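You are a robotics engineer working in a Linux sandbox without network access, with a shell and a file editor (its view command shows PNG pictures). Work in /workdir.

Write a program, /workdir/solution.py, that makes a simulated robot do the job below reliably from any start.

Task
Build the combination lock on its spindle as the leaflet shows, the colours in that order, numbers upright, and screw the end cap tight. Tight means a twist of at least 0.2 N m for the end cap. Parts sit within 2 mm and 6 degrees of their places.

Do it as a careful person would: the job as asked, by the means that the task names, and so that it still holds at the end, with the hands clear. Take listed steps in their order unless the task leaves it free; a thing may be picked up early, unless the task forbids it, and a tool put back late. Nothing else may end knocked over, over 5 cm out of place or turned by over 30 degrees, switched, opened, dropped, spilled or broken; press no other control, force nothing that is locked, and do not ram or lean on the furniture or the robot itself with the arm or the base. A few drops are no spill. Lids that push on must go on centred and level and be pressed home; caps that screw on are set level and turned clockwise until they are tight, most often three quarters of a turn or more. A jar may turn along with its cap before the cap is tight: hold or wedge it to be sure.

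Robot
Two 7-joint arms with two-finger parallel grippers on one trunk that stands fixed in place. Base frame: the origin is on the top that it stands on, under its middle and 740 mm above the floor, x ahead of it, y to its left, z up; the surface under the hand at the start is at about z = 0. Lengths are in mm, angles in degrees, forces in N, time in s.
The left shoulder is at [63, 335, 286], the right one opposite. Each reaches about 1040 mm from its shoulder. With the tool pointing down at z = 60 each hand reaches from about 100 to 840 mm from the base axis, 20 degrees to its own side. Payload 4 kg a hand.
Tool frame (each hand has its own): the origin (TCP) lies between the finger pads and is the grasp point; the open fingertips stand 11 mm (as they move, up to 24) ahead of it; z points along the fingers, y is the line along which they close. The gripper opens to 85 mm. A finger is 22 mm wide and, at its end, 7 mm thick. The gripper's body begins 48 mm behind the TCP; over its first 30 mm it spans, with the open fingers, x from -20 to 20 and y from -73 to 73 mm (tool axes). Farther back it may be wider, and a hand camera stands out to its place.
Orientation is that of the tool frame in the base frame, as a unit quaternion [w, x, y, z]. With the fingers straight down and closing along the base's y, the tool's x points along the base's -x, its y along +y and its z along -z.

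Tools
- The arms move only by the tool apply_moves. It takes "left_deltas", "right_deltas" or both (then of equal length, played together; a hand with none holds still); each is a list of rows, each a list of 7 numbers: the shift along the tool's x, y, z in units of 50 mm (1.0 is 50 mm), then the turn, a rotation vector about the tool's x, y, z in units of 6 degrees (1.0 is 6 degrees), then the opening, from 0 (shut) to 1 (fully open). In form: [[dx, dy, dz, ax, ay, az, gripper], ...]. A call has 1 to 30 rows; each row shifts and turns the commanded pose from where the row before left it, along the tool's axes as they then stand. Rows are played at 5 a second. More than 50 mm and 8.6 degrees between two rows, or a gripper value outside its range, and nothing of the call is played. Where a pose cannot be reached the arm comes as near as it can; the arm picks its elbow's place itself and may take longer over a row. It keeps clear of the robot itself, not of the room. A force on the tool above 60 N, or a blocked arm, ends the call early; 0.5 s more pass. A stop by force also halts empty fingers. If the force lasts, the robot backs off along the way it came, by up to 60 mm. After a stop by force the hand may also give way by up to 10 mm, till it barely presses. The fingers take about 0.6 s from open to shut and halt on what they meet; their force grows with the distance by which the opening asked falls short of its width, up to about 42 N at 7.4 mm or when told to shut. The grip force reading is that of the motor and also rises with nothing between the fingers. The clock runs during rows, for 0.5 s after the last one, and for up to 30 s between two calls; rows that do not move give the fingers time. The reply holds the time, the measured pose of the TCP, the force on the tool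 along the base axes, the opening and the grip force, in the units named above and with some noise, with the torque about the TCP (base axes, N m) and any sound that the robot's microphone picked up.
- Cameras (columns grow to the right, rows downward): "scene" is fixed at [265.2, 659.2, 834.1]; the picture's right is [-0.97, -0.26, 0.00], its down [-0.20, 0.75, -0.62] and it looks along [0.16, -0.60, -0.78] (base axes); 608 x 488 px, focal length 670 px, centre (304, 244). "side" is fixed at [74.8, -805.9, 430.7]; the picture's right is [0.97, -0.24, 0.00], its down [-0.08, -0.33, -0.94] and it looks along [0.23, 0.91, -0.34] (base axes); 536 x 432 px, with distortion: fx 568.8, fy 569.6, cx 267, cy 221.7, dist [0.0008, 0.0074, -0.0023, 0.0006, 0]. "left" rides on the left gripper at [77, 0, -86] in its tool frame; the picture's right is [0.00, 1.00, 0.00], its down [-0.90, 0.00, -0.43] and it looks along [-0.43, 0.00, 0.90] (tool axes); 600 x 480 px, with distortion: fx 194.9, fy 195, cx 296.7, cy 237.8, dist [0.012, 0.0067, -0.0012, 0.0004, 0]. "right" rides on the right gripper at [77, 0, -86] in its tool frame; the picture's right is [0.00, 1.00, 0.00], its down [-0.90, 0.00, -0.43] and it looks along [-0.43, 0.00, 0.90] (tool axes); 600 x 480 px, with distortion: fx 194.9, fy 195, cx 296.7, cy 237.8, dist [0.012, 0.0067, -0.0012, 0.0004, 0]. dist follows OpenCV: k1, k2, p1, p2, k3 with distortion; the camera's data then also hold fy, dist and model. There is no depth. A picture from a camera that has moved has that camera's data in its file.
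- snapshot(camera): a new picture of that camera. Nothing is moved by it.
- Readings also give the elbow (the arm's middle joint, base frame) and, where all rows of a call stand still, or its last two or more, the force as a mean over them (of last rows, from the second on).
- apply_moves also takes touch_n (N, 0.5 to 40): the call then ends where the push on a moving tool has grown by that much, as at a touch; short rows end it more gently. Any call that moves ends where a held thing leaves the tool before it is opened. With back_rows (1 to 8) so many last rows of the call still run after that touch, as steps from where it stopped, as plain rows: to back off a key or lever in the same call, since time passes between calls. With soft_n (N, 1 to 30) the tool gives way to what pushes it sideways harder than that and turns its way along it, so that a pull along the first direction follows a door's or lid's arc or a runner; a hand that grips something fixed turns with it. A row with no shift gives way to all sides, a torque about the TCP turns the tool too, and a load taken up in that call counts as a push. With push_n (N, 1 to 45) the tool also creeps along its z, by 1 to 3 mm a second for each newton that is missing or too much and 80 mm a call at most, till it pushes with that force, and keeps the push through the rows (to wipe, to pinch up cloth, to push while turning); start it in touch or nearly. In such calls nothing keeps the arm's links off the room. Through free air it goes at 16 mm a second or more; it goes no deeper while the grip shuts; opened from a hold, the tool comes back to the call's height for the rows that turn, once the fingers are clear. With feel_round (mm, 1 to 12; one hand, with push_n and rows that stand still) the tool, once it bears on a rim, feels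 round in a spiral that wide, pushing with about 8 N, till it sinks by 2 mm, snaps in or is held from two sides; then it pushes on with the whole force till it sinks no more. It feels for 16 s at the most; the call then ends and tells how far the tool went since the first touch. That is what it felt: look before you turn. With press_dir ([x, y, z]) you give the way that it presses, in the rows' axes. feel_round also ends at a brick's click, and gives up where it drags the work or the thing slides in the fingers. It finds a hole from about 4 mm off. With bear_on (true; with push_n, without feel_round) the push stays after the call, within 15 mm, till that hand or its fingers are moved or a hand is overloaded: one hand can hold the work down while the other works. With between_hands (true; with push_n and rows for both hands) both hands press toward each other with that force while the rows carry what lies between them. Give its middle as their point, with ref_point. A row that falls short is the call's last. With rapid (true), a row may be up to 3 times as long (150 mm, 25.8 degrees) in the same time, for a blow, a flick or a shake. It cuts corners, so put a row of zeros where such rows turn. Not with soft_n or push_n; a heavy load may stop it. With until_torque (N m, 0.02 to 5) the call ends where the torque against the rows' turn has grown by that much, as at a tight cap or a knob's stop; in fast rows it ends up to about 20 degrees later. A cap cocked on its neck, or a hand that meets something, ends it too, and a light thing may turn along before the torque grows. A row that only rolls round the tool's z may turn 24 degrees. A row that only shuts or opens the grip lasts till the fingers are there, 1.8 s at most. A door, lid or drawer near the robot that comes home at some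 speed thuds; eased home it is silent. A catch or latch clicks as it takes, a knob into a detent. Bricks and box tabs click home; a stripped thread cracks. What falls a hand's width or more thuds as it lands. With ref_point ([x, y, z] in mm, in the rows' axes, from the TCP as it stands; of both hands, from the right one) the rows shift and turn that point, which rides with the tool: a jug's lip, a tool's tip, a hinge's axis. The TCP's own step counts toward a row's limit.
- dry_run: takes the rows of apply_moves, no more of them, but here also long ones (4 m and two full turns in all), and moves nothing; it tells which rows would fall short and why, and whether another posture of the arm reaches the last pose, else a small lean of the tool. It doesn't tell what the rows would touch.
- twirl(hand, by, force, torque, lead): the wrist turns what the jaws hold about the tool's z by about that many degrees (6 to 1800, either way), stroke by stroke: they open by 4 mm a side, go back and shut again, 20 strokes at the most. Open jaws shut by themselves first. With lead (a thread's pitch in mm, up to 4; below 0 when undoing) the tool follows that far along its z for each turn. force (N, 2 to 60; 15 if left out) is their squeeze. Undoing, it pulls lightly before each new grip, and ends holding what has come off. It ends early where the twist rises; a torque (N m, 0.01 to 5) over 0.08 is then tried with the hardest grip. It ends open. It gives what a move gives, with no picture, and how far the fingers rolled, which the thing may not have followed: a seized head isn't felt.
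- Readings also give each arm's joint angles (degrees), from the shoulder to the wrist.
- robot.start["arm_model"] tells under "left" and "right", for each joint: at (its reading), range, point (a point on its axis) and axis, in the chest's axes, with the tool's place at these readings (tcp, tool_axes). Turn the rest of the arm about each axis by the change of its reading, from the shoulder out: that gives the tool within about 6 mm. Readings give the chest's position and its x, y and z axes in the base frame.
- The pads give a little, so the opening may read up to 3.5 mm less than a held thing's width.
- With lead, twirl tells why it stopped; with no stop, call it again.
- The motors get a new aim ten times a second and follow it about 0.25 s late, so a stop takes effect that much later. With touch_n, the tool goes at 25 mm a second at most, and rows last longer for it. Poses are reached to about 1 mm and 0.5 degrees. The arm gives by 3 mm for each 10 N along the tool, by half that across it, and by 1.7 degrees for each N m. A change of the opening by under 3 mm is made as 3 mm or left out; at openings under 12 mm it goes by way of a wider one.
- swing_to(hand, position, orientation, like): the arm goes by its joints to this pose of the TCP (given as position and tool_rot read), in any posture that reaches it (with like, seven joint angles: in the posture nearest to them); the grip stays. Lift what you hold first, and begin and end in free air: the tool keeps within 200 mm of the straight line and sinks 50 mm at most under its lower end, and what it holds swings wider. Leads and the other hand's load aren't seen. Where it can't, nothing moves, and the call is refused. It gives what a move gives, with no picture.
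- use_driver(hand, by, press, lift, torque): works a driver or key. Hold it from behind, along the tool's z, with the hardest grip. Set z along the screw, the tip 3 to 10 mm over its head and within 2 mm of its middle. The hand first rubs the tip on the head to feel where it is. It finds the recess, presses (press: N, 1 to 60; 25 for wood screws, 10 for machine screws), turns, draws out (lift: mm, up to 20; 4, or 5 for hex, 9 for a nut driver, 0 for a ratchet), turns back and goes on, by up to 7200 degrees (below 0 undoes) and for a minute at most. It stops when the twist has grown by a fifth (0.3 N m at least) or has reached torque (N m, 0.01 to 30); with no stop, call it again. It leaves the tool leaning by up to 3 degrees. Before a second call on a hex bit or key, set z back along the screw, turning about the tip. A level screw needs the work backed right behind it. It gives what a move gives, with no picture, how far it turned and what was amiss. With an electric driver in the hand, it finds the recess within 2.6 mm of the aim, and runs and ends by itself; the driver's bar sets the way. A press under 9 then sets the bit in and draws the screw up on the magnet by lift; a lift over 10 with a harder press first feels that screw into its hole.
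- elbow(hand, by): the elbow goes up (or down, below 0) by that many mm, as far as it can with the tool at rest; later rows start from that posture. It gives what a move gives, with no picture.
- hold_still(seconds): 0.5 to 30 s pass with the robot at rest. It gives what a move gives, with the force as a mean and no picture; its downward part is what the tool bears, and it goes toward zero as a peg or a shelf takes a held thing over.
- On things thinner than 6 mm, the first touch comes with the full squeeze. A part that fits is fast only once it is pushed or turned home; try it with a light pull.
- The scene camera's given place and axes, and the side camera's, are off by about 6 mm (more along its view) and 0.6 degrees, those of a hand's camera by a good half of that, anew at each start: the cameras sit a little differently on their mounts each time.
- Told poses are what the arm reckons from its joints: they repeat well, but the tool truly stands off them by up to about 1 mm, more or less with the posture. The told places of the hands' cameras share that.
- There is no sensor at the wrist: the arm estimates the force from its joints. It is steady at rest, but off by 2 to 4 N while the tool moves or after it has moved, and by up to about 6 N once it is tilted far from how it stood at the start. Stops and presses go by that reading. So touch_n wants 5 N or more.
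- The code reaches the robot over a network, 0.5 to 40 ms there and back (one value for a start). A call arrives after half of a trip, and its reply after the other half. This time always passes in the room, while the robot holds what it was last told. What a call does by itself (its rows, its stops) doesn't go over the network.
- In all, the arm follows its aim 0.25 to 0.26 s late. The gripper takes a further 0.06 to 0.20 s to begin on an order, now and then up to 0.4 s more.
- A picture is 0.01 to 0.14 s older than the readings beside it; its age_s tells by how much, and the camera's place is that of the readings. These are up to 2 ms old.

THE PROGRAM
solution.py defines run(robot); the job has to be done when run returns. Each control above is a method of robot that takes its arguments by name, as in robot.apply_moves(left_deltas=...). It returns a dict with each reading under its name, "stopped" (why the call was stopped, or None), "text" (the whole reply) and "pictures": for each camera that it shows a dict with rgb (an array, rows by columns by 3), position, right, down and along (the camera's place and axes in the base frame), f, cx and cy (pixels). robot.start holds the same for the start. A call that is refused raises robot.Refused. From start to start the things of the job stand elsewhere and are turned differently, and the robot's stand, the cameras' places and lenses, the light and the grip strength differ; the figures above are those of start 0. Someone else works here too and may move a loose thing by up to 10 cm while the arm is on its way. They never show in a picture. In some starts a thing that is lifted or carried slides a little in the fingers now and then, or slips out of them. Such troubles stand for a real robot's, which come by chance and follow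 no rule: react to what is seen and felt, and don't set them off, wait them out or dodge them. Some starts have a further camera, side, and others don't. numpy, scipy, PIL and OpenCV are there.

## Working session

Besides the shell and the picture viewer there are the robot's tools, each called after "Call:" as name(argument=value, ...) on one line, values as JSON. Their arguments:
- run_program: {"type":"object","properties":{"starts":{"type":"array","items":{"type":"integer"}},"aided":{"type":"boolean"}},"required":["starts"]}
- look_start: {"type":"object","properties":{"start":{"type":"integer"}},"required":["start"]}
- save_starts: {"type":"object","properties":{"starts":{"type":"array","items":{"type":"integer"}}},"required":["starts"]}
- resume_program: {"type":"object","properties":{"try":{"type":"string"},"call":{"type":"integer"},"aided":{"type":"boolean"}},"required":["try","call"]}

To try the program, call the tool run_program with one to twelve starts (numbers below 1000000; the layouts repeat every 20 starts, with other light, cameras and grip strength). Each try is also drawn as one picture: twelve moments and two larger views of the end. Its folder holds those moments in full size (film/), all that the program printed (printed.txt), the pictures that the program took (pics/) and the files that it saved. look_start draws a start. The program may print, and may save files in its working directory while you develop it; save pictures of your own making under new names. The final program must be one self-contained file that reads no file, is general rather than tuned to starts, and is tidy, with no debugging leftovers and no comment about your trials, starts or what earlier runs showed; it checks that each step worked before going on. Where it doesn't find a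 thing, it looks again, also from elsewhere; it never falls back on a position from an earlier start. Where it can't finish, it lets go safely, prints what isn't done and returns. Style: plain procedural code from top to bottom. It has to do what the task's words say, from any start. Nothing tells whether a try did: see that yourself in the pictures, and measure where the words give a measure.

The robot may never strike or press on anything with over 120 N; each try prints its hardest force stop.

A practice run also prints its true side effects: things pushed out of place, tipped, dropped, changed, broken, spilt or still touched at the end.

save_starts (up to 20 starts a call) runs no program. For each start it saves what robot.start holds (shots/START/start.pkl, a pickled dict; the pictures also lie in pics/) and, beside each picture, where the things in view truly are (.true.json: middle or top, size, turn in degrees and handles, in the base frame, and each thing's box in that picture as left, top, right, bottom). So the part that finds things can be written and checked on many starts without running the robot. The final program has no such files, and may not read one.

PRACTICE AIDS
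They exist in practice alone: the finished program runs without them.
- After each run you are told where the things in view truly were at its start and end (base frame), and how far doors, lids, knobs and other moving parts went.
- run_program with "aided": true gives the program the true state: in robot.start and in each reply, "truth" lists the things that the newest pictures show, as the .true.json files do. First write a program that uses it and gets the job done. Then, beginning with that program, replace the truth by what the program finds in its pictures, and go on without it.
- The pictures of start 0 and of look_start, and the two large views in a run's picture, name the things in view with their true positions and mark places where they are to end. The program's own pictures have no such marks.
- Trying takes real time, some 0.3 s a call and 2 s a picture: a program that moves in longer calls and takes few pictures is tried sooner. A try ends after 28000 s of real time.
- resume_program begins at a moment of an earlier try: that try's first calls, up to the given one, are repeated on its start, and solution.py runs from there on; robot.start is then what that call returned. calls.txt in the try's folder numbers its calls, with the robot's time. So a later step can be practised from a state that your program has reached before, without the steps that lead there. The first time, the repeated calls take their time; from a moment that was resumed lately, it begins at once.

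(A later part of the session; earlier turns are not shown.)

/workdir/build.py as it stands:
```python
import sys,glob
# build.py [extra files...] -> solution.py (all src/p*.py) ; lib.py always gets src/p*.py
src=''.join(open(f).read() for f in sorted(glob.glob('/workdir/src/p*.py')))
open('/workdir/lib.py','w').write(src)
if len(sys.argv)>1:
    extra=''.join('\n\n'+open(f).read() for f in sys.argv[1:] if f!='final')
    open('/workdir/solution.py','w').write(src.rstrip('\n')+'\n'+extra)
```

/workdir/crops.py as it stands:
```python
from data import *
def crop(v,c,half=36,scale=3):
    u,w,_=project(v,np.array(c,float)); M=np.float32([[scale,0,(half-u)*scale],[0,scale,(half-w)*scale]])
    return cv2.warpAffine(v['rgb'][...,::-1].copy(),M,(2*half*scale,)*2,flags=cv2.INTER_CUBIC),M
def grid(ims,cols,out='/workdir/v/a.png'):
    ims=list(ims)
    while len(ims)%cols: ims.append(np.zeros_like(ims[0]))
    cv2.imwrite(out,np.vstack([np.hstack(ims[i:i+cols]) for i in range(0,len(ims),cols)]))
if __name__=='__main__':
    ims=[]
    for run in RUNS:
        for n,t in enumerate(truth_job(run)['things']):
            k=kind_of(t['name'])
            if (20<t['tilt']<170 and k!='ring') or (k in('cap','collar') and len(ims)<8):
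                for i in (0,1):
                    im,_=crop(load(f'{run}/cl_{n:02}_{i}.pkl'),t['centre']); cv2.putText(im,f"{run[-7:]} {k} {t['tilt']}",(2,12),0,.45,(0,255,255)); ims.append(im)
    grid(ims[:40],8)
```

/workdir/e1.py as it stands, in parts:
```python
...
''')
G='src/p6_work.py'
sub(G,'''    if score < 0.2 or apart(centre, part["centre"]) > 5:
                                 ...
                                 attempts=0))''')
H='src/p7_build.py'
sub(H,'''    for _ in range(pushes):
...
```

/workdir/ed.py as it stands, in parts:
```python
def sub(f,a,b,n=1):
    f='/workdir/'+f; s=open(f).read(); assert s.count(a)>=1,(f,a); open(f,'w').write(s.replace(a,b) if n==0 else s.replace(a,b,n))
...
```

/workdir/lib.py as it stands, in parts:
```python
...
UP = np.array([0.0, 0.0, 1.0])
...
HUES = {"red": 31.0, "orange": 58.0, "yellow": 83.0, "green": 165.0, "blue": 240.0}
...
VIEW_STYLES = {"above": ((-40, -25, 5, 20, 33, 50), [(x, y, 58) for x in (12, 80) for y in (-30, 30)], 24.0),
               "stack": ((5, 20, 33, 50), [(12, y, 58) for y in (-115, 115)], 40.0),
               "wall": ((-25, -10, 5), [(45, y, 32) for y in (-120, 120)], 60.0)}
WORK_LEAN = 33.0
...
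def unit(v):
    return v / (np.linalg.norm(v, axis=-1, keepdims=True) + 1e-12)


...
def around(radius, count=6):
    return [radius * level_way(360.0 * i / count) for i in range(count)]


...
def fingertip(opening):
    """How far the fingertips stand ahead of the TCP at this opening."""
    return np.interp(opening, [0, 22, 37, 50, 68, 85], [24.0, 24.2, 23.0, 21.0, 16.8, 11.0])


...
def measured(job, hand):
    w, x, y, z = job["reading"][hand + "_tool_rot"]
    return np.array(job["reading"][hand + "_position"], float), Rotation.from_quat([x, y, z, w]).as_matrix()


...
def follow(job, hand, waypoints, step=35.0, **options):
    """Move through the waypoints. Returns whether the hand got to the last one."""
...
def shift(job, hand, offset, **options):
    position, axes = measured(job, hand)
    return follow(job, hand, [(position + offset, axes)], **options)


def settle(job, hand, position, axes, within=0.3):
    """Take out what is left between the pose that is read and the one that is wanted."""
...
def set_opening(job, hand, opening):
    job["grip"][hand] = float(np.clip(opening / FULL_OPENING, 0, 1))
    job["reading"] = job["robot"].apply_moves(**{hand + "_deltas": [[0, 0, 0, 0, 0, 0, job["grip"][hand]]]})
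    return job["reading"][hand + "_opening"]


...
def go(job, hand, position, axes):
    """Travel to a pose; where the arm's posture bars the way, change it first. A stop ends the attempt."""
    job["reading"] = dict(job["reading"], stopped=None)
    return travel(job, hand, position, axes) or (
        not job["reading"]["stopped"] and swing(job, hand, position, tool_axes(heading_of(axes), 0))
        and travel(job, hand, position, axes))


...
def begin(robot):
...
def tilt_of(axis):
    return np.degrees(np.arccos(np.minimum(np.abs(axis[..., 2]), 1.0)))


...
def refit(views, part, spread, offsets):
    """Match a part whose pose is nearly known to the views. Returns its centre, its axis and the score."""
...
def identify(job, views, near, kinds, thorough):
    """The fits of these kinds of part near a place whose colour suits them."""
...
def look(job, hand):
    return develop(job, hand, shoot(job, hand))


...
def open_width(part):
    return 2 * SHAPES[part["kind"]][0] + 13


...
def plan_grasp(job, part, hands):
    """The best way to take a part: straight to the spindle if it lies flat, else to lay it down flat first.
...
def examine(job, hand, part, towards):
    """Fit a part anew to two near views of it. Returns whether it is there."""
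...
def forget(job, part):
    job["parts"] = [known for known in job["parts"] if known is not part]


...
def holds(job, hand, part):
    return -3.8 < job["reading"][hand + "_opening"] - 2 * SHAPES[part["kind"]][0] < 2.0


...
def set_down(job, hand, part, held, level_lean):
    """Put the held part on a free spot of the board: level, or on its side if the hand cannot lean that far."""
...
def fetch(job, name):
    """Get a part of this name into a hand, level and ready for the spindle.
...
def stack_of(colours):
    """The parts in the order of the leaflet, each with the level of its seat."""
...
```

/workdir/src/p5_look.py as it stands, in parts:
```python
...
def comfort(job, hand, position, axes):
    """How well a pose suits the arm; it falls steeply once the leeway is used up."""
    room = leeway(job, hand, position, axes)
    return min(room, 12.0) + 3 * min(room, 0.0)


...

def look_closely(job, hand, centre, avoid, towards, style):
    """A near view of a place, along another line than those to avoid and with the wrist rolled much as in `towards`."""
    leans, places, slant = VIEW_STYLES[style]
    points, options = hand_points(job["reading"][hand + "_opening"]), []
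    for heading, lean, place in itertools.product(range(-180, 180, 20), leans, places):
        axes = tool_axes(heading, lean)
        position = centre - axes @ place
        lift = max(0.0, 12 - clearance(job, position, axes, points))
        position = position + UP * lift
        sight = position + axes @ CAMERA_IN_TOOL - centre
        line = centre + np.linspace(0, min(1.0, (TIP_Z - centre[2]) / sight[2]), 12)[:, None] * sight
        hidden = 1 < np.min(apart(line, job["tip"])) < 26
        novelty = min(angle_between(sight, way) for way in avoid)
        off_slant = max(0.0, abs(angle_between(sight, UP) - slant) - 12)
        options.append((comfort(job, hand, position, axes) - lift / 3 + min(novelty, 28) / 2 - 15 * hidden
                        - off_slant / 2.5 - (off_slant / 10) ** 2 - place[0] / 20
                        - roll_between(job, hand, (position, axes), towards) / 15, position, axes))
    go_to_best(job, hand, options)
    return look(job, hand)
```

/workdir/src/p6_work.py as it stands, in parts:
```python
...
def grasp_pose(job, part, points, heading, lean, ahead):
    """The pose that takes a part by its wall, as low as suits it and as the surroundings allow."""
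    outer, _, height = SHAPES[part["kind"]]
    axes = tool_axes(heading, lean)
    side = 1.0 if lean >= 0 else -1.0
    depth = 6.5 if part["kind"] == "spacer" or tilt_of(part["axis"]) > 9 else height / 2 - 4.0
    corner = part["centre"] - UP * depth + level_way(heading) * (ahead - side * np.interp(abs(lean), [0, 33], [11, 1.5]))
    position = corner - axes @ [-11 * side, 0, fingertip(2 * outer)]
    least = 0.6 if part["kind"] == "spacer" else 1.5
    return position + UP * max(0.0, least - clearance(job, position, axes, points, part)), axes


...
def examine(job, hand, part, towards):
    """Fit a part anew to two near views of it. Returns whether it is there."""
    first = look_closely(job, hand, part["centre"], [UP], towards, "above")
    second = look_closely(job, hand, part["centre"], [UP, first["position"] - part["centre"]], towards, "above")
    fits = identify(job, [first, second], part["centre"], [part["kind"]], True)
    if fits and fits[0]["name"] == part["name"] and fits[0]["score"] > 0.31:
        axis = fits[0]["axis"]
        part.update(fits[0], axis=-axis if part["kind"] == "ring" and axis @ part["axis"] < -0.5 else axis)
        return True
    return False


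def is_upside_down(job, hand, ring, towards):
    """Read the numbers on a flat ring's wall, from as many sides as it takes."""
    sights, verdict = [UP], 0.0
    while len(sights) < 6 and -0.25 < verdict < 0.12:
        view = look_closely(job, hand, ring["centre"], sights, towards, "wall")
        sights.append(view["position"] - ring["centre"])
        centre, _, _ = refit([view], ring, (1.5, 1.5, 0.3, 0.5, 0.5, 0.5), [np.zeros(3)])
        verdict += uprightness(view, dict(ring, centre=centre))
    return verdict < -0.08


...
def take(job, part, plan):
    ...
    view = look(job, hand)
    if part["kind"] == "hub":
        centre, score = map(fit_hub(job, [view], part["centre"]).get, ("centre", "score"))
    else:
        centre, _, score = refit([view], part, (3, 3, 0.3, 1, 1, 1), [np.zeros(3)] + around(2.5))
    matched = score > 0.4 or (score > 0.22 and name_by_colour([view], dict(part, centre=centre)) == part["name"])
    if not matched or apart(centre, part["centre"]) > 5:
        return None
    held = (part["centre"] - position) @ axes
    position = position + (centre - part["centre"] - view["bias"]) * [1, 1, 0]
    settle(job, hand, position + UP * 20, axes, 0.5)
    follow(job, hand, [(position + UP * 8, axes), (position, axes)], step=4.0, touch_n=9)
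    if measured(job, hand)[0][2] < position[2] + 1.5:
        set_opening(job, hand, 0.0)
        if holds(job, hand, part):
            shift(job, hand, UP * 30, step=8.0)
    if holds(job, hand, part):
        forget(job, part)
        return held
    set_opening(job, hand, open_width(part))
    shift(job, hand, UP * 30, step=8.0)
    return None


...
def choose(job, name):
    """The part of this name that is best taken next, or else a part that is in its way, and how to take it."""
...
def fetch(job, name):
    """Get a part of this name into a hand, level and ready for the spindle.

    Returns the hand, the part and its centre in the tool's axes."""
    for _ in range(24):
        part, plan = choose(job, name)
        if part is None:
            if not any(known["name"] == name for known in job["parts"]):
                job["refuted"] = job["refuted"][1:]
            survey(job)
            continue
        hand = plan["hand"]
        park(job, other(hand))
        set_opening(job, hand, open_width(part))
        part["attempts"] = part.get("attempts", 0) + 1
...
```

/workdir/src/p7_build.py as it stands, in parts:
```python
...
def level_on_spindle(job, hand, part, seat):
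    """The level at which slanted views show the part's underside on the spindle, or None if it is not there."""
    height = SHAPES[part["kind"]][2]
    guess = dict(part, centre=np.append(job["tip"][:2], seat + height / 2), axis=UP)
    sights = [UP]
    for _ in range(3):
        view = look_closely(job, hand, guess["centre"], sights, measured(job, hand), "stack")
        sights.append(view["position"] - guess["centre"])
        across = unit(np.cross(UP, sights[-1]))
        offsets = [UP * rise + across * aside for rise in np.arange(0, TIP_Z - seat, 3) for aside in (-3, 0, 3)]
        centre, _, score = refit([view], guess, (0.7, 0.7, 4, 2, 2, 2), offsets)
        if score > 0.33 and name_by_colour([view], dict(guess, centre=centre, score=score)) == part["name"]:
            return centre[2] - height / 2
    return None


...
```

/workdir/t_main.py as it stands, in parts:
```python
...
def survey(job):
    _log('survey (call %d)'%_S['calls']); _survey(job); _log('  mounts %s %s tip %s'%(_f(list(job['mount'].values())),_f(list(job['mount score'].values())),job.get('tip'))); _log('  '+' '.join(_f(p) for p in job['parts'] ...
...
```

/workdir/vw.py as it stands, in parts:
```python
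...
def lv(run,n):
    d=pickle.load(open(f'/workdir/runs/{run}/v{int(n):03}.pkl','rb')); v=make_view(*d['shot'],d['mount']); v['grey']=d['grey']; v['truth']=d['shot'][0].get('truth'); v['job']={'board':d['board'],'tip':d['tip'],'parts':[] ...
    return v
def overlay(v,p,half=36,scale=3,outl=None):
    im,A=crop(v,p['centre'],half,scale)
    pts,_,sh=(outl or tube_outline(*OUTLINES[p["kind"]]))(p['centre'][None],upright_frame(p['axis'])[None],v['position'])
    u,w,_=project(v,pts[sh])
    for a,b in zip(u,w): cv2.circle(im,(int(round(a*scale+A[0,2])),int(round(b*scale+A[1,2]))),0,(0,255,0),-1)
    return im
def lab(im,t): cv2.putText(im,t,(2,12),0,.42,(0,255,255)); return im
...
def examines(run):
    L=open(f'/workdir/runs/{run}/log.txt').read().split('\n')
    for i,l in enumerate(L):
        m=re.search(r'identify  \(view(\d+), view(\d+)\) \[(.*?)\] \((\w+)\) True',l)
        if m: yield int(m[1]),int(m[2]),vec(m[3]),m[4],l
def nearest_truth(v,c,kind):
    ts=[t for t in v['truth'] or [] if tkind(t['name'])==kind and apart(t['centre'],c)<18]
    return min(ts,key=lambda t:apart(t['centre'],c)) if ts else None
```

```bash
cd /workdir && sed -n 385,440p runs/020_start36/log.txt | cut -c1-260; grep -n '^1346\b' runs/020_start36/calls.txt | cut -c1-300; sed -n 1344,1348p runs/020_start36/calls.txt | cut -c1-400
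```

```text
1614.9   !! call 1278 apply_moves right: stopped in row 6 (right hand): the force on the tool changed by as much as was asked; the comma | [ 283.9 -131.1  146.9] F [1.5, -0.8, 2.1] open 33.1 
1614.9   sink  right [ 282.88 -131.03  160.34] h-50/l-0 90.70 1 = 125.06
1619.6   !! call 1283 apply_moves right: stopped in row 7 (right hand): the force on the tool changed by as much as was asked; the comma | [ 283.9 -131.5  146.8] F [1.5, 0.9, 2.1] open 33.1 
1619.6   sink  right [ 283.34 -132.44  160.34] h-50/l-0 90.70 1 = 124.96
1624.6   !! call 1288 apply_moves right: stopped in row 8 (right hand): the force on the tool changed by as much as was asked; the comma | [ 285.1 -132.4  146.4] F [1.7, 0.5, 0.5] open 33.1 
1624.6   sink  right [ 284.54 -133.31  160.34] h-50/l-0 90.70 1 = 124.56
1629.4   !! call 1293 apply_moves right: stopped in row 7 (right hand): the force on the tool changed by as much as was asked; the comma | [ 286.2 -133.   145.9] F [0.6, 1.6, 2.7] open 33.1 
1629.4   sink  right [ 286.02 -133.31  160.34] h-50/l-0 90.70 1 = 124.06
1634.0   !! call 1298 apply_moves right: stopped in row 6 (right hand): the force on the tool changed by as much as was asked; the comma | [ 286.5 -131.9  145.3] F [1.9, -0.4, 0.4] open 33.1 
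1634.0   sink  right [ 287.22 -132.44  160.34] h-50/l-0 90.70 1 = 123.46
1634.0 < thread = 123.46
1634.0 > put_back  right <spacer [329.3 -42.5  12. ] tilt 0 s 0.83> [ 0.    0.   20.93] 0.00
1636.7   > set_down  right <spacer [329.3 -42.5  12. ] tilt 0 s 0.83> [ 0.    0.   20.93] 0.00
1645.2   < set_down = None
1645.2 < put_back = None
1649.2 TRUTH new spacer ring [396.0, -136.0, 11.0] tilt 180
1653.4 identify  (view172, view173) [ 397.24 -137.92   10.5 ] (spacer) True = (<spacer [ 396.  -135.    11.1] tilt 0 s 0.76>)
1653.4 examine  right <spacer [ 396.  -135.    11.1] tilt 0 s 0.76> ([ 397.24 -137.92   32.92], h-45/l0) = True
1653.4 plan_grasp  <spacer [ 396.  -135.    11.1] tilt 0 s 0.76> (right) = <plan right [ 396.  -135.    32.9] h-45/l0 direct True ll 0 s 56>
1653.4 > take  <spacer [ 396.  -135.    11.1] tilt 0 s 0.76> <plan right [ 396.  -135.    32.9] h-45/l0 direct True ll 0 s 56>
1658.8   refit (view174) <spacer [ 396.  -135.    11.1] tilt 0 s 0.76> (3, 3, 0.30, 1, 1, 1) .. = ([ 396.04 -135.29   11.03], [-0.  0.  1.], 0.64)
1667.1 < take = None
1676.3 identify  (view175, view176) [ 395.97 -135.03   11.06] (spacer) True = (<spacer [ 390.7 -141.    11.3] tilt 0 s 0.75>)
1676.3 examine  right <spacer [ 390.7 -141.    11.3] tilt 0 s 0.75> ([ 395.97 -135.03   32.92], h-15/l0) = True
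1676.3 plan_grasp  <spacer [ 390.7 -141.    11.3] tilt 0 s 0.75> (right) = <plan right [ 390.7 -141.    32.9] h-15/l0 direct True ll 0 s 52>
1676.3 > take  <spacer [ 390.7 -141.    11.3] tilt 0 s 0.75> <plan right [ 390.7 -141.    32.9] h-15/l0 direct True ll 0 s 52>
1681.1   refit (view177) <spacer [ 390.7 -141.    11.3] tilt 0 s 0.75> (3, 3, 0.30, 1, 1, 1) .. = ([ 390.92 -141.23   11.34], [ 0. -0.  1.], 0.76)
1685.8   !! call 1346 apply_moves right: stopped in row 1 (right hand): the force on the tool passed its limit at 60 N (the readings are | [ 392.  -142.3   35.5] F [1.8, -1.1, 4.3] open 33.1 
1689.6 < take = None
1695.8 identify  (view178, view179) [ 390.67 -140.97   11.35] (spacer) True = (<spacer [ 392.3 -136.3   11.8] tilt 0 s 0.78>)
1695.8 examine  right <spacer [ 392.3 -136.3   11.8] tilt 0 s 0.78> ([ 390.67 -140.97   32.92], h15/l0) = True
1695.8 plan_grasp  <spacer [ 392.3 -136.3   11.8] tilt 0 s 0.78> (right) = <plan right [ 392.3 -136.3   32.9] h30/l0 direct True ll 0 s 48>
1695.8 > take  <spacer [ 392.3 -136.3   11.8] tilt 0 s 0.78> <plan right [ 392.3 -136.3   32.9] h30/l0 direct True ll 0 s 48>
1699.2   refit (view180) <spacer [ 392.3 -136.3   11.8] tilt 0 s 0.78> (3, 3, 0.30, 1, 1, 1) .. = ([ 392.89 -135.14   11.81], [0. 0. 1.], 0.74)
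1706.0 < take = [ 0.    0.   21.12]
1706.0 > take_aim  right <spacer [ 392.3 -136.3   11.8] tilt 0 s 0.78> [ 0.    0.   21.12]
1712.4   refit (view181) <spacer [ 327.8 -181.1  152.9] tilt 0 s 0.78> (2, 2, 0.50, 1, 1, 1) .. = ([ 327.66 -180.84  152.84], [ 0. -0.  1.], 0.61)
1712.4   fit_tip  view181 = ([ 285.16 -129.46  138.5 ], 0.49)
1712.4 < take_aim = ([ 285.3  -131.12  160.26], h130/l0)
1712.4 > thread  right <spacer [ 392.3 -136.3   11.8] tilt 0 s 0.78> [ 285.3  -131.12  160.26] h130/l0 146.50 90.70 3.00 ..
1721.5   sink  right [ 285.3  -131.12  160.26] h130/l0 90.70 1 = 90.34
1721.5 < thread = 90.34
1727.2 refit (view182) <spacer [ 285.2 -129.5   87.7] tilt 0 s 0.78> (0.70, 0.70, 4, 2, 2, 2) .. = ([ 285.04 -129.25   89.58], [0.   0.01 1.  ], 0.58)
1727.2 level_on_spindle  right <spacer [ 392.3 -136.3   11.8] tilt 0 s 0.78> 86.20 = 88.08
1727.2 ==== hub (call 1382)
1738.8 identify  (view183, view184) [280.6  105.72  15.  ] (hub) True = (<hub [280.6 105.7  15. ] tilt 0 s 0.82>)
1738.8 examine  right <hub [280.6 105.7  15. ] tilt 0 s 0.82> ([282.01 100.45  39.29], h105/l33) = True
1738.8 plan_grasp  <hub [280.6 105.7  15. ] tilt 0 s 0.82> (right) = <plan right [282.  100.4  39.3] h105/l33 direct True ll 33 s 48>
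1738.8 > take  <hub [280.6 105.7  15. ] tilt 0 s 0.82> <plan right [282.  100.4  39.3] h105/l33 direct True ll 33 s 48>
1744.6   fit_hub  (view185) [280.6  105.72  15.  ] = <None [280.6 105.7  17.9] tilt 18 s 0.77>
1751.6 < take = [-8.65  0.   23.34]
1751.6 > take_aim  right <hub [280.6 105.7  15. ] tilt 0 s 0.82> [-8.65  0.   23.34]
1754.6   !! call 1406 apply_moves right:  | [ 304.3 -147.1  196. ] F [1.4, 0.0, 1.0] open 34.7 thud
1755.7   !! DROPPED at [ 304.3 -146.1  195.9]
1755.7   travel  right [ 304.66 -145.82  180.79] h140/l33 = False
1755.7 < take_aim = None
1346:1346 1685.8 s apply_moves
1344 1683.2 s apply_moves
1345 1685.0 s apply_moves
1346 1685.8 s apply_moves
1347 1687.1 s apply_moves
1348 1688.2 s apply_moves
```

```bash
cd /workdir && cat > t_flat.py <<'EOF'
# practice only: height of the fingertips for a spacer that lies on the board
def _exp(robot):
    job=begin(robot); job["to fit"]=[name for name,_ in stack_of(HUES)]+["cap"]
    survey(job)
    hand,part,held=fetch(job,"spacer")
    set_down(job,hand,part,held,WORK_LEAN)
    part=job["parts"][-1]
    for k,d in enumerate([1.0,-1.0,0.0,2.0,0.5,-0.5,1.5,2.5,-1.5,1.0,0.0,2.0]):
        plan=plan_grasp(job,part,[hand]); set_opening(job,hand,open_width(part))
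        if not examine(job,hand,part,plan["pose"]):
            print('lost'); survey(job); part=min([p for p in job["parts"] if p["kind"]=="spacer"],key=lambda p:p["centre"][2]); continue
        plan=plan_grasp(job,part,[hand]); position,axes=plan["pose"]
        go(job,hand,position+UP*28,axes); view=look(job,hand)
        centre,_,score=refit([view],part,(3,3,0.3,1,1,1),[np.zeros(3)]+around(2.5))
        position=position+(centre-part["centre"]-view["bias"])*[1,1,0]
        settle(job,hand,position+UP*20,axes,0.5)
        follow(job,hand,[(position+UP*4,axes)],step=4.0)
        follow(job,hand,[(position-UP*6,axes)],step=1.0,touch_n=6)
        zt=measured(job,hand)[0][2]; f=job["reading"][hand+"_ft_force"]; op=job["reading"][hand+"_opening"]; st=bool(job["reading"]["stopped"])
        goal=np.append(position[:2],zt+fingertip(33)-fingertip(op)+d)
        follow(job,hand,[(goal+UP*3,axes)]); settle(job,hand,goal,axes,0.25)
        z0=measured(job,hand)[0][2]; f0=job["reading"][hand+"_ft_force"][2]
        o1=set_opening(job,hand,0.0); z1=measured(job,hand)[0][2]; f1=job["reading"][hand+"_ft_force"][2]; s1=job["reading"]["stopped"]
        shift(job,hand,UP*30,step=8.0); o2=job["reading"][hand+"_opening"]
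        print('d %.1f plan z %.1f fit z %.1f touch %s z %.2f (board %.2f) F %s | z0 %.2f F %.1f shut %.1f z %.2f F %.1f %s | lifted %.1f'%(d,position[2],part["centre"][2],st,zt,zt-fingertip(op),f[2],z0,f0,o1,z1,f1,(s1 or '')[:70],o2))
        if holds(job,hand,part):
            forget(job,part); held=(np.append(centre[:2],10.5)-goal)@axes
            set_down(job,hand,part,held,0.0); part=job["parts"][-1]
        else: set_opening(job,hand,open_width(part))
_run=_exp
EOF
python3 build.py t_main.py t_flat.py
```

```text
(no output)
```

Call:
run_program(starts=[36,22], aided=true)

```text
start 36: the program ran to its end; ended at 370 s after 360 calls; force stops 0; side effects: none; picture: runs/021_start36/film.png
truly, at the start (base frame, mm): code hub middle [239.0, -199.0, 15.0], turned -164.0 degrees; blue number ring middle [327.0, -317.0, 15.0], turned -90.0 degrees; spacer ring middle [395.0, 110.0, 19.0], turned -90.0 degrees; code hub middle [302.0, -37.0, 15.0], turned -16.0 degrees; yellow number ring middle [372.0, -401.0, 15.0], turned -121.0 degrees; spacer ring middle [395.0, 42.0, 19.0], turned -90.0 degrees; code hub middle [450.0, 98.0, 15.0], turned 152.0 degrees; red number ring middle [255.0, -245.0, 15.0], turned -90.0 degrees; spacer ring middle [395.0, -26.0, 19.0], turned -90.0 degrees; code hub middle [211.0, 66.0, 15.0], turned 161.0 degrees; green number ring middle [202.0, -121.0, 12.0], turned -177.0 degrees; spacer ring middle [395.0, -94.0, 19.0], turned -90.0 degrees; code hub middle [217.0, 142.0, 15.0], turned 137.0 degrees; orange number ring middle [205.0, -380.0, 13.0], turned -6.0 degrees; reset collar middle [445.0, -165.0, 15.0], turned 142.0 degrees; end cap middle [342.0, -119.0, 19.0], turned 49.0 degrees
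truly, at the end (base frame, mm): code hub middle [239.0, -199.0, 15.0], turned -164.0 degrees; blue number ring middle [327.0, -317.0, 15.0], turned -90.0 degrees; spacer ring middle [349.0, 90.0, 11.0], turned -110.0 degrees; code hub middle [302.0, -37.0, 15.0], turned -16.0 degrees; yellow number ring middle [372.0, -401.0, 15.0], turned -121.0 degrees; spacer ring middle [395.0, 42.0, 19.0], turned -90.0 degrees; code hub middle [450.0, 98.0, 15.0], turned 152.0 degrees; red number ring middle [255.0, -245.0, 15.0], turned -90.0 degrees; spacer ring middle [395.0, -26.0, 19.0], turned -90.0 degrees; code hub middle [211.0, 66.0, 15.0], turned 161.0 degrees; green number ring middle [202.0, -121.0, 12.0], turned -177.0 degrees; spacer ring middle [395.0, -94.0, 19.0], turned -90.0 degrees; code hub middle [217.0, 142.0, 15.0], turned 137.0 degrees; orange number ring middle [205.0, -380.0, 13.0], turned -6.0 degrees; reset collar middle [445.0, -165.0, 15.0], turned 142.0 degrees; end cap middle [342.0, -119.0, 19.0], turned 49.0 degrees
d 1.0 plan z 32.9 fit z 11.1 touch True z 30.70 (board 9.10) F 3.1 | z0 33.20 F 1.5 shut 0.0 z 36.20 F 6.2  | lifted 0.0
d -1.0 plan z 32.9 fit z 10.6 touch True z 30.60 (board 9.05) F 2.4 | z0 30.80 F 1.6 shut 33.1 z 32.40 F 4.5  | lifted 33.1
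d 0.0 plan z 32.9 fit z 11.0 touch True z 30.70 (board 9.10) F 0.9 | z0 32.20 F 1.7 shut 33.1 z 32.40 F 1.8  | lifted 33.1
d 2.0 plan z 32.9 fit z 11.0 touch True z 30.70 (board 9.10) F 1.7 | z0 34.50 F 1.6 shut 0.0 z 36.00 F 5.7  | lifted 0.0
d 0.5 plan z 32.9 fit z 11.3 touch True z 30.50 (board 9.01) F 2.5 | z0 33.30 F 2.7 shut 0.0 z 36.00 F 9.0  | lifted 0.0
d -0.5 plan z 32.9 fit z 11.4 touch True z 30.80 (board 9.25) F 0.3 | z0 32.20 F 0.0 shut 33.1 z 32.50 F 0.4  | lifted 33.1
d 1.5 plan z 32.9 fit z 10.7 touch True z 30.60 (board 9.00) F 2.2 | z0 33.30 F 1.8 shut 0.0 z 36.00 F 5.9  | lifted 0.0
d 2.5 plan z 32.9 fit z 10.5 touch True z 30.70 (board 9.15) F 2.6 | z0 34.90 F 0.9 shut 0.0 z 35.90 F 2.9  | lifted 0.0
d -1.5 plan z 32.9 fit z 11.3 touch True z 30.70 (board 9.15) F 1.0 | z0 31.00 F 1.3 shut 32.8 z 32.40 F 3.9  | lifted 32.8
d 1.0 plan z 32.9 fit z 11.3 touch True z 30.70 (board 9.10) F 1.8 | z0 34.10 F 1.2 shut 0.0 z 36.10 F 5.5  | lifted 0.0
d 0.0 plan z 32.9 fit z 11.4 touch True z 30.90 (board 9.21) F 1.3 | z0 32.50 F 2.5 shut 32.8 z 32.80 F 2.1  | lifted 32.8
d 2.0 plan z 32.9 fit z 11.0 touch True z 30.60 (board 9.00) F 2.9 | z0 35.20 F 1.8 shut 0.0 z 36.00 F 5.6  | lifted 0.0
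sim 370.4 cpu 70 pics 47 calls 360

start 22: the program ran to its end; ended at 351 s after 344 calls; force stops 0; side effects: none; picture: runs/021_start22/film.png
truly, at the start (base frame, mm): code hub middle [204.0, -63.0, 12.0], turned -23.0 degrees; blue number ring middle [278.0, -380.0, 15.0], turned -115.0 degrees; spacer ring middle [395.0, 159.0, 19.0], turned -90.0 degrees; code hub middle [359.0, 217.0, 15.0], turned 171.0 degrees; yellow number ring middle [340.0, -341.0, 15.0], turned 108.0 degrees; spacer ring middle [395.0, 91.0, 19.0], turned -90.0 degrees; code hub middle [218.0, 189.0, 15.0], turned 0.0 degrees; red number ring middle [260.0, 52.0, 15.0], turned -170.0 degrees; spacer ring middle [395.0, 23.0, 19.0], turned -90.0 degrees; code hub middle [310.0, 61.0, 15.0], turned -170.0 degrees; green number ring middle [226.0, -169.0, 15.0], turned 83.0 degrees; spacer ring middle [395.0, -45.0, 19.0], turned -90.0 degrees; code hub middle [484.0, 160.0, 11.0], turned 56.0 degrees; orange number ring middle [198.0, -287.0, 11.0], turned 51.0 degrees; reset collar middle [426.0, -292.0, 15.0], turned -19.0 degrees; end cap middle [467.0, 12.0, 19.0], turned 167.0 degrees
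truly, at the end (base frame, mm): code hub middle [204.0, -63.0, 12.0], turned -23.0 degrees; blue number ring middle [278.0, -380.0, 15.0], turned -115.0 degrees; spacer ring middle [430.0, 145.0, 11.0], turned -95.0 degrees; code hub middle [359.0, 217.0, 15.0], turned 171.0 degrees; yellow number ring middle [340.0, -341.0, 15.0], turned 107.0 degrees; spacer ring middle [395.0, 91.0, 19.0], turned -90.0 degrees; code hub middle [218.0, 189.0, 15.0], turned 0.0 degrees; red number ring middle [260.0, 52.0, 15.0], turned -170.0 degrees; spacer ring middle [395.0, 23.0, 19.0], turned -90.0 degrees; code hub middle [310.0, 61.0, 15.0], turned -170.0 degrees; green number ring middle [226.0, -169.0, 15.0], turned 83.0 degrees; spacer ring middle [395.0, -45.0, 19.0], turned -90.0 degrees; code hub middle [484.0, 160.0, 11.0], turned 56.0 degrees; orange number ring middle [198.0, -287.0, 11.0], turned 51.0 degrees; reset collar middle [426.0, -292.0, 15.0], turned -19.0 degrees; end cap middle [467.0, 12.0, 19.0], turned 167.0 degrees
d 1.0 plan z 32.9 fit z 10.2 touch True z 30.80 (board 9.11) F 0.4 | z0 32.40 F 0.1 shut 33.2 z 32.50 F 0.6  | lifted 33.2
d -1.0 plan z 32.9 fit z 10.6 touch True z 30.70 (board 9.08) F 1.0 | z0 31.40 F 0.1 shut 33.2 z 32.40 F 2.7  | lifted 33.2
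d 0.0 plan z 32.9 fit z 10.4 touch True z 30.50 (board 8.88) F 0.1 | z0 32.90 F -0.8 shut 33.2 z 32.90 F -0.7  | lifted 33.2
d 2.0 plan z 32.9 fit z 10.6 touch True z 30.50 (board 8.88) F 0.8 | z0 34.20 F 0.2 shut 0.0 z 35.80 F 4.7  | lifted 0.0
d 0.5 plan z 32.9 fit z 10.4 touch True z 30.70 (board 9.15) F 0.9 | z0 33.00 F 0.3 shut 0.0 z 36.20 F 1.1 stopped in row 1 (left hand): the held thing left the tool; the comman | lifted 0.0
d -0.5 plan z 32.9 fit z 10.8 touch True z 30.30 (board 8.68) F 0.7 | z0 30.90 F 0.1 shut 33.2 z 32.50 F 2.3  | lifted 33.2
d 1.5 plan z 32.9 fit z 10.8 touch True z 30.90 (board 9.28) F 2.0 | z0 34.20 F -0.5 shut 0.0 z 35.90 F 4.2  | lifted 0.0
d 2.5 plan z 32.9 fit z 10.1 touch True z 30.50 (board 9.02) F -0.6 | z0 34.00 F -1.1 shut 0.0 z 36.10 F 3.0  | lifted 0.0
d -1.5 plan z 32.9 fit z 10.6 touch True z 30.60 (board 9.05) F 1.7 | z0 30.50 F 0.3 shut 32.8 z 32.30 F 2.5  | lifted 32.8
d 1.0 plan z 32.9 fit z 10.7 touch True z 30.50 (board 8.88) F 0.1 | z0 32.10 F -0.6 shut 0.0 z 36.10 F 5.6  | lifted 0.0
d 0.0 plan z 32.9 fit z 10.7 touch True z 30.60 (board 9.05) F 1.0 | z0 32.80 F -0.2 shut 0.0 z 36.10 F 0.5 stopped in row 1 (left hand): the held thing left the tool; the comman | lifted 0.0
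d 2.0 plan z 32.9 fit z 10.4 touch True z 30.60 (board 9.12) F 0.9 | z0 34.20 F -0.7 shut 0.0 z 35.90 F 3.4  | lifted 0.0
sim 351.0 cpu 69 pics 47 calls 344
```

```bash
cd /workdir && cat > an60.py <<'EOF'
from vw import *
run='020_start36'
ims=[]
for n in (244,245,246,255,256):
    v=lv(run,n)
    t=[t for t in v['truth'] if 'spacer' in t['name'] and t['centre'][2]<35][0]
    print(n,t['centre'],t['tilt'],v['position'])
    im,_=crop(v,t['centre'],45,3); ims.append(lab(im,str(n)))
for n in (255,256):
    v=lv(run,n)
    f=identify(v['job'],[lv(run,255),lv(run,256)],np.array([372.74,-147.78,24.09]),['spacer'],True); print(f)
    ims.append(overlay(v,f[0],45,3))
grid(ims,4)
EOF
python3 an60.py; awk '$1>2393' runs/020_start36/log.txt | grep -E 'examine|survey|take =|<orange' | cut -c1-230 | head -40
```

```text
244 [330.0, -141.0, 20.0] 38 [288.55 -87.63 170.35]
245 [330.0, -141.0, 20.0] 38 [ 363.71 -172.79  155.62]
246 [330.0, -141.0, 20.0] 38 [ 329.71 -108.87  184.13]
255 [373.0, -147.0, 23.0] 55 [ 441.47 -154.95  155.13]
256 [373.0, -147.0, 23.0] 55 [ 414.39 -102.99  178.25]
[{'kind': 'spacer', 'centre': array([ 377.71, -149.45,   24.85]), 'axis': array([-0.87, -0.25,  0.43]), 'score': np.float64(0.29525696167401444), 'name': 'spacer'}]
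[{'kind': 'spacer', 'centre': array([ 377.71, -149.45,   24.85]), 'axis': array([-0.87, -0.25,  0.43]), 'score': np.float64(0.29525696167401444), 'name': 'spacer'}]
2393.7   <orange [ 204.5 -380.6   13.2] tilt 25 s 0.82> <hub [338.6  98.7  15. ] tilt 0 s 0.59> <collar [ 443.9 -165.1   15.6] tilt 0 s 0.50> <cap [ 387.9 -139.7   19.2] tilt 0 s 0.49> <spacer [ 468.1 -197.1   13.9] tilt 57 s 0.42
2445.4 examine  right <spacer [ 468.1 -197.1   13.9] tilt 57 s 0.42> ([ 471.04 -197.61   34.22], h-10/l8) = False
2445.4 survey (call 1923)
2487.3   <orange [ 205.1 -380.6   13.4] tilt 24 s 0.79> <hub [338.6  97.7  15. ] tilt 0 s 0.66> <collar [ 445.3 -166.2   15.4] tilt 0 s 0.58> <cap [ 388.  -140.4   18.8] tilt 0 s 0.49> <spacer [ 453.5 -432.3   17.8] tilt 53 s 0.33
2535.0 examine  right <spacer [ 453.5 -432.3   17.8] tilt 53 s 0.33> ([ 453.53 -434.5    36.78], h-89/l-16) = False
2535.0 survey (call 1978)
2577.4   <orange [ 204.6 -380.7   13.4] tilt 25 s 0.80> <hub [338.6  98.7  15. ] tilt 0 s 0.65> <collar [ 442.8 -164.9   14.5] tilt 0 s 0.53> <cap [ 388.  -140.2   18.7] tilt 0 s 0.48> <spacer [ 462.3 -492.1   13. ] tilt 50 s 0.34
2631.7 examine  right <spacer [ 462.3 -492.1   13. ] tilt 50 s 0.34> ([ 462.15 -485.84   33.61], h-89/l16) = False
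2631.7 survey (call 2045)
2673.7   <orange [ 204.8 -380.5   13.6] tilt 25 s 0.82> <hub [338.6  98.7  15. ] tilt 0 s 0.59> <collar [ 444.1 -165.5   15.5] tilt 0 s 0.50> <cap [ 388.  -139.9   19. ] tilt 0 s 0.49> <spacer [ 220.1 -135.9   24.3] tilt 69 s 0.36
2713.3 examine  left <spacer [ 216.  -135.7   20.6] tilt 52 s 0.37> ([ 219.06 -135.85   42.45], h179/l-8) = True
2725.3 < take = None
2734.5 examine  left <spacer [ 218.8 -126.9   24. ] tilt 67 s 0.40> ([ 209.77 -138.87   37.45], h-153/l0) = True
2749.0 < take = None
2772.4 examine  right <spacer [ 217.  -122.3   19.1] tilt 70 s 0.44> ([ 213.7  -124.58   43.05], h-24/l18) = True
2794.1 < take = None
2818.1 examine  left <spacer [ 217.  -122.7   23.3] tilt 63 s 0.46> ([ 217.46 -122.38   38.36], h-10/l24) = True
2828.9 < take = None
2849.1 examine  right <spacer [ 215.3 -126.1   14.6] tilt 71 s 0.44> ([ 211.97 -120.39   42.34], h-25/l18) = True
2869.7 < take = None
2879.3 survey (call 2234)
2919.0   <orange [ 204.8 -380.9   12.9] tilt 25 s 0.80> <hub [338.6  97.7  15. ] tilt 0 s 0.64> <collar [ 445.3 -166.    15.4] tilt 0 s 0.58> <cap [ 388.  -140.3   18.7] tilt 0 s 0.45> <spacer [ 411.7 -491.7   12.9] tilt 47 s 0.27
2970.5 examine  right <spacer [ 411.7 -491.7   12.9] tilt 47 s 0.27> ([ 412.08 -484.16   32.17], h-93/l24) = False
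2970.5 survey (call 2293)
3014.7   <orange [ 204.8 -380.3   13.7] tilt 25 s 0.82> <hub [338.6  98.7  15. ] tilt 0 s 0.63> <collar [ 442.7 -164.9   14.4] tilt 0 s 0.52> <cap [ 388.  -140.2   18.7] tilt 0 s 0.47> <spacer [ 221.7 -156.9   23.8] tilt 63 s 0.25
3056.8 examine  left <spacer [ 219.1 -154.7   21.6] tilt 66 s 0.46> ([ 214.78 -157.63   40.66], h-174/l0) = True
3068.8 < take = None
3079.6 examine  left <spacer [ 215.3 -154.4   12.1] tilt 67 s 0.43> ([ 210.67 -153.91   38.84], h175/l-48) = True
3096.9 < take = None
3108.9 examine  left <spacer [ 218.2 -151.    21.5] tilt 63 s 0.44> ([ 208.29 -151.07   33.94], h155/l-6) = True
3116.8 < take = None
3140.7 examine  right <spacer [ 221.5 -159.9   19.2] tilt 49 s 0.41> ([ 212.29 -149.23   39.38], h-17/l-6) = True
3162.6 < take = None
3191.7 examine  left <spacer [ 214.3 -154.    20.4] tilt 48 s 0.44> ([ 215.55 -157.26   38.5 ], h156/l-24) = True
3204.0 < take = None
3215.1 survey (call 2471)
3255.7   <orange [ 205.  -380.1   13.9] tilt 25 s 0.83> <hub [338.6  98.7  15. ] tilt 0 s 0.57> <cap [ 388.  -139.9   19. ] tilt 0 s 0.48> <collar [ 445.7 -166.8   14.8] tilt 0 s 0.71> <spacer [490.3 -27.2  15.4] tilt 61 s 0.42>
3293.6 examine  right <spacer [481.6 -34.2  15.3] tilt 66 s 0.34> ([489.26 -27.18  33.54], h1/l8) = True
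3302.5 < take = None
3326.6 examine  left <spacer [488.5 -39.4  15.2] tilt 51 s 0.40> ([475.12 -34.33  34.61], h-179/l-24) = True
```

View /workdir/v/a.png

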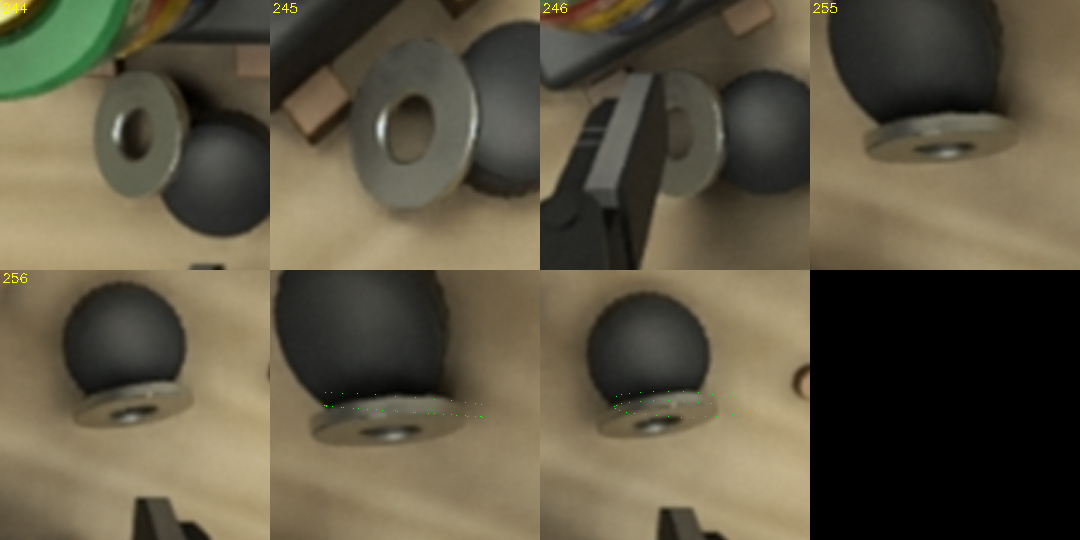

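```bash
cd /workdir && cp -r src src_020 && cat > e2.py <<'EOF'
from ed import *
sub('src/p6_work.py','least = 0.6 if part["kind"] == "spacer" else 1.5\n','least = -1.0 if part["kind"] == "spacer" else 1.5  # the fingertips ride over a spacer unless they brush the ground\n')
sub('src/p6_work.py','''    held = (part["centre"] - position) @ axes
    position = position + (centre - part["centre"] - view["bias"]) * [1, 1, 0]
''','''    offset = part["centre"] - position
    position = position + (centre - part["centre"] - view["bias"]) * [1, 1, 0]
''')
sub('src/p6_work.py','''        set_opening(job, hand, 0.0)
        if holds(job, hand, part):
            shift(job, hand, UP * 30, step=8.0)
    if holds(job, hand, part):
        forget(job, part)
        return held
''','''        set_opening(job, hand, 0.0)
        offset[2] = part["centre"][2] - measured(job, hand)[0][2]
        if holds(job, hand, part):
            shift(job, hand, UP * 30, step=8.0)
    if holds(job, hand, part):
        forget(job, part)
        return offset @ axes
''')
sub('src/p5_look.py','''def look_closely(job, hand, centre, avoid, towards, style):
    """A near view of a place, along another line than those to avoid and with the wrist rolled much as in `towards`."""
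    leans, places, slant = VIEW_STYLES[style]
''','''def look_closely(job, hand, part, avoid, towards, style):
    """A near view of a part, along another line than those to avoid and with the wrist rolled much as in `towards`."""
    centre, (leans, places, slant) = part["centre"], VIEW_STYLES[style]
''')
sub('src/p5_look.py','''        options.append((comfort(job, hand, position, axes) - lift / 3 + min(novelty, 28) / 2 - 15 * hidden
                        - off_slant / 2.5 - (off_slant / 10) ** 2 - place[0] / 20
''','''        edge_on = max(0.0, 0.65 - abs(unit(sight) @ part["axis"])) * (part["kind"] == "spacer")
        options.append((comfort(job, hand, position, axes) - lift / 3 + min(novelty, 28) / 2 - 15 * hidden
                        - off_slant / 2.5 - (off_slant / 10) ** 2 - 40 * edge_on - place[0] / 20
''')
sub('src/p6_work.py','look_closely(job, hand, part["centre"], ','look_closely(job, hand, part, ',0)
sub('src/p6_work.py','look_closely(job, hand, ring["centre"], ','look_closely(job, hand, ring, ',0)
sub('src/p7_build.py','look_closely(job, hand, guess["centre"], ','look_closely(job, hand, guess, ',0)
sub('src/p6_work.py','''    for _ in range(24):
        part, plan = choose(job, name)
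''','''    last_sweep = job["sweeps"] + 8
    for _ in range(24):
        if job["sweeps"] > last_sweep:
            break
        part, plan = choose(job, name)
''')
EOF
python3 e2.py && python3 build.py && grep -n 'look_closely' src/*.py | cut -c1-160; awk 'length>120{print FILENAME": "FNR": "length}' src/*.py
```

```text
src/p5_look.py:97:def look_closely(job, hand, part, avoid, towards, style):
src/p6_work.py:111:    first = look_closely(job, hand, part, [UP], towards, "above")
src/p6_work.py:112:    second = look_closely(job, hand, part, [UP, first["position"] - part["centre"]], towards, "above")
src/p6_work.py:125:        view = look_closely(job, hand, ring, sights, towards, "wall")
src/p7_build.py:79:        view = look_closely(job, hand, guess, sights, measured(job, hand), "stack")
src/p2_motion.py: 18: 125
src/p2_motion.py: 185: 121
src/p2_motion.py: 198: 123
src/p2_motion.py: 230: 124
src/p3_vision.py: 68: 121
src/p3_vision.py: 187: 122
src/p4_find.py: 43: 126
src/p4_find.py: 62: 121
src/p6_work.py: 20: 121
src/p7_build.py: 46: 123
```

```bash
cd /workdir && cat > an61.py <<'EOF'
from vw import *
import glob
for run in ['020_start36','020_start37','020_start22','020_start29','019_start36']:
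  for a,b,near,kind,l in examines(run):
    if kind!='spacer': continue
    m=re.search(r'= \(<spacer \[(.*?)\] tilt (\d+) s ([\d.]+)',l)
    if not m or int(m[2])<10: continue
    vs=[lv(run,a),lv(run,b)]
    f=identify(vs[0]['job'],vs,near,['spacer'],True)
    if not f: continue
    f=f[0]; t=nearest_truth(vs[0],f['centre'],'spacer')
    print(run,a,np.round(f['centre']),'tilt %.0f s %.2f'%(tilt_of(f['axis']),f['score']),'facing',[round(abs(unit(v['position']-f['centre'])@f['axis']),2) for v in vs],(t['centre'],t['tilt']) if t else 'JUNK')
EOF
python3 an61.py
```

```text
020_start36 255 [ 378. -149.   25.] tilt 65 s 0.30 facing [np.float64(0.01), np.float64(0.14)] ([373.0, -147.0, 23.0], 55)
020_start36 275 [ 461. -438.   16.] tilt 68 s 0.15 facing [np.float64(0.38), np.float64(0.67)] JUNK
020_start36 295 [ 216. -136.   21.] tilt 52 s 0.37 facing [np.float64(0.62), np.float64(0.42)] JUNK
020_start36 298 [ 219. -127.   24.] tilt 67 s 0.40 facing [np.float64(0.13), np.float64(0.37)] JUNK
020_start36 301 [ 217. -122.   19.] tilt 70 s 0.45 facing [np.float64(0.02), np.float64(0.32)] JUNK
020_start36 304 [ 217. -123.   23.] tilt 63 s 0.46 facing [np.float64(0.52), np.float64(0.0)] JUNK
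020_start36 307 [ 215. -126.   14.] tilt 71 s 0.43 facing [np.float64(0.02), np.float64(0.3)] JUNK
020_start36 328 [ 219. -149.   22.] tilt 66 s 0.46 facing [np.float64(0.42), np.float64(0.01)] JUNK
020_start36 331 [ 215. -154.   12.] tilt 67 s 0.44 facing [np.float64(0.55), np.float64(0.02)] JUNK
020_start36 334 [ 218. -151.   22.] tilt 63 s 0.44 facing [np.float64(0.01), np.float64(0.42)] JUNK
020_start36 337 [ 222. -160.   19.] tilt 49 s 0.41 facing [np.float64(0.55), np.float64(0.17)] JUNK
020_start36 340 [ 214. -154.   20.] tilt 48 s 0.43 facing [np.float64(0.55), np.float64(0.01)] JUNK
020_start36 351 [482. -34.  15.] tilt 66 s 0.34 facing [np.float64(0.03), np.float64(0.02)] JUNK
020_start36 354 [489. -39.  15.] tilt 51 s 0.39 facing [np.float64(0.31), np.float64(0.01)] JUNK
020_start36 357 [492. -36.  15.] tilt 68 s 0.63 facing [np.float64(0.01), np.float64(0.0)] JUNK
020_start36 360 [501. -40.  12.] tilt 71 s 0.27 facing [np.float64(0.37), np.float64(0.01)] JUNK
019_start36 131 [ 221. -133.   20.] tilt 53 s 0.27 facing [np.float64(0.49), np.float64(0.89)] JUNK
019_start36 134 [ 219. -139.   23.] tilt 70 s 0.50 facing [np.float64(0.01), np.float64(0.32)] JUNK
019_start36 137 [ 221. -148.   24.] tilt 65 s 0.44 facing [np.float64(0.46), np.float64(0.01)] JUNK
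019_start36 140 [ 218. -139.   24.] tilt 65 s 0.41 facing [np.float64(0.01), np.float64(0.62)] JUNK
019_start36 143 [ 219. -148.   24.] tilt 69 s 0.40 facing [np.float64(0.32), np.float64(0.09)] JUNK
019_start36 146 [ 218. -139.   20.] tilt 67 s 0.48 facing [np.float64(0.47), np.float64(0.01)] JUNK
019_start36 199 [218. -92.  23.] tilt 68 s 0.33 facing [np.float64(0.6), np.float64(0.07)] JUNK
```

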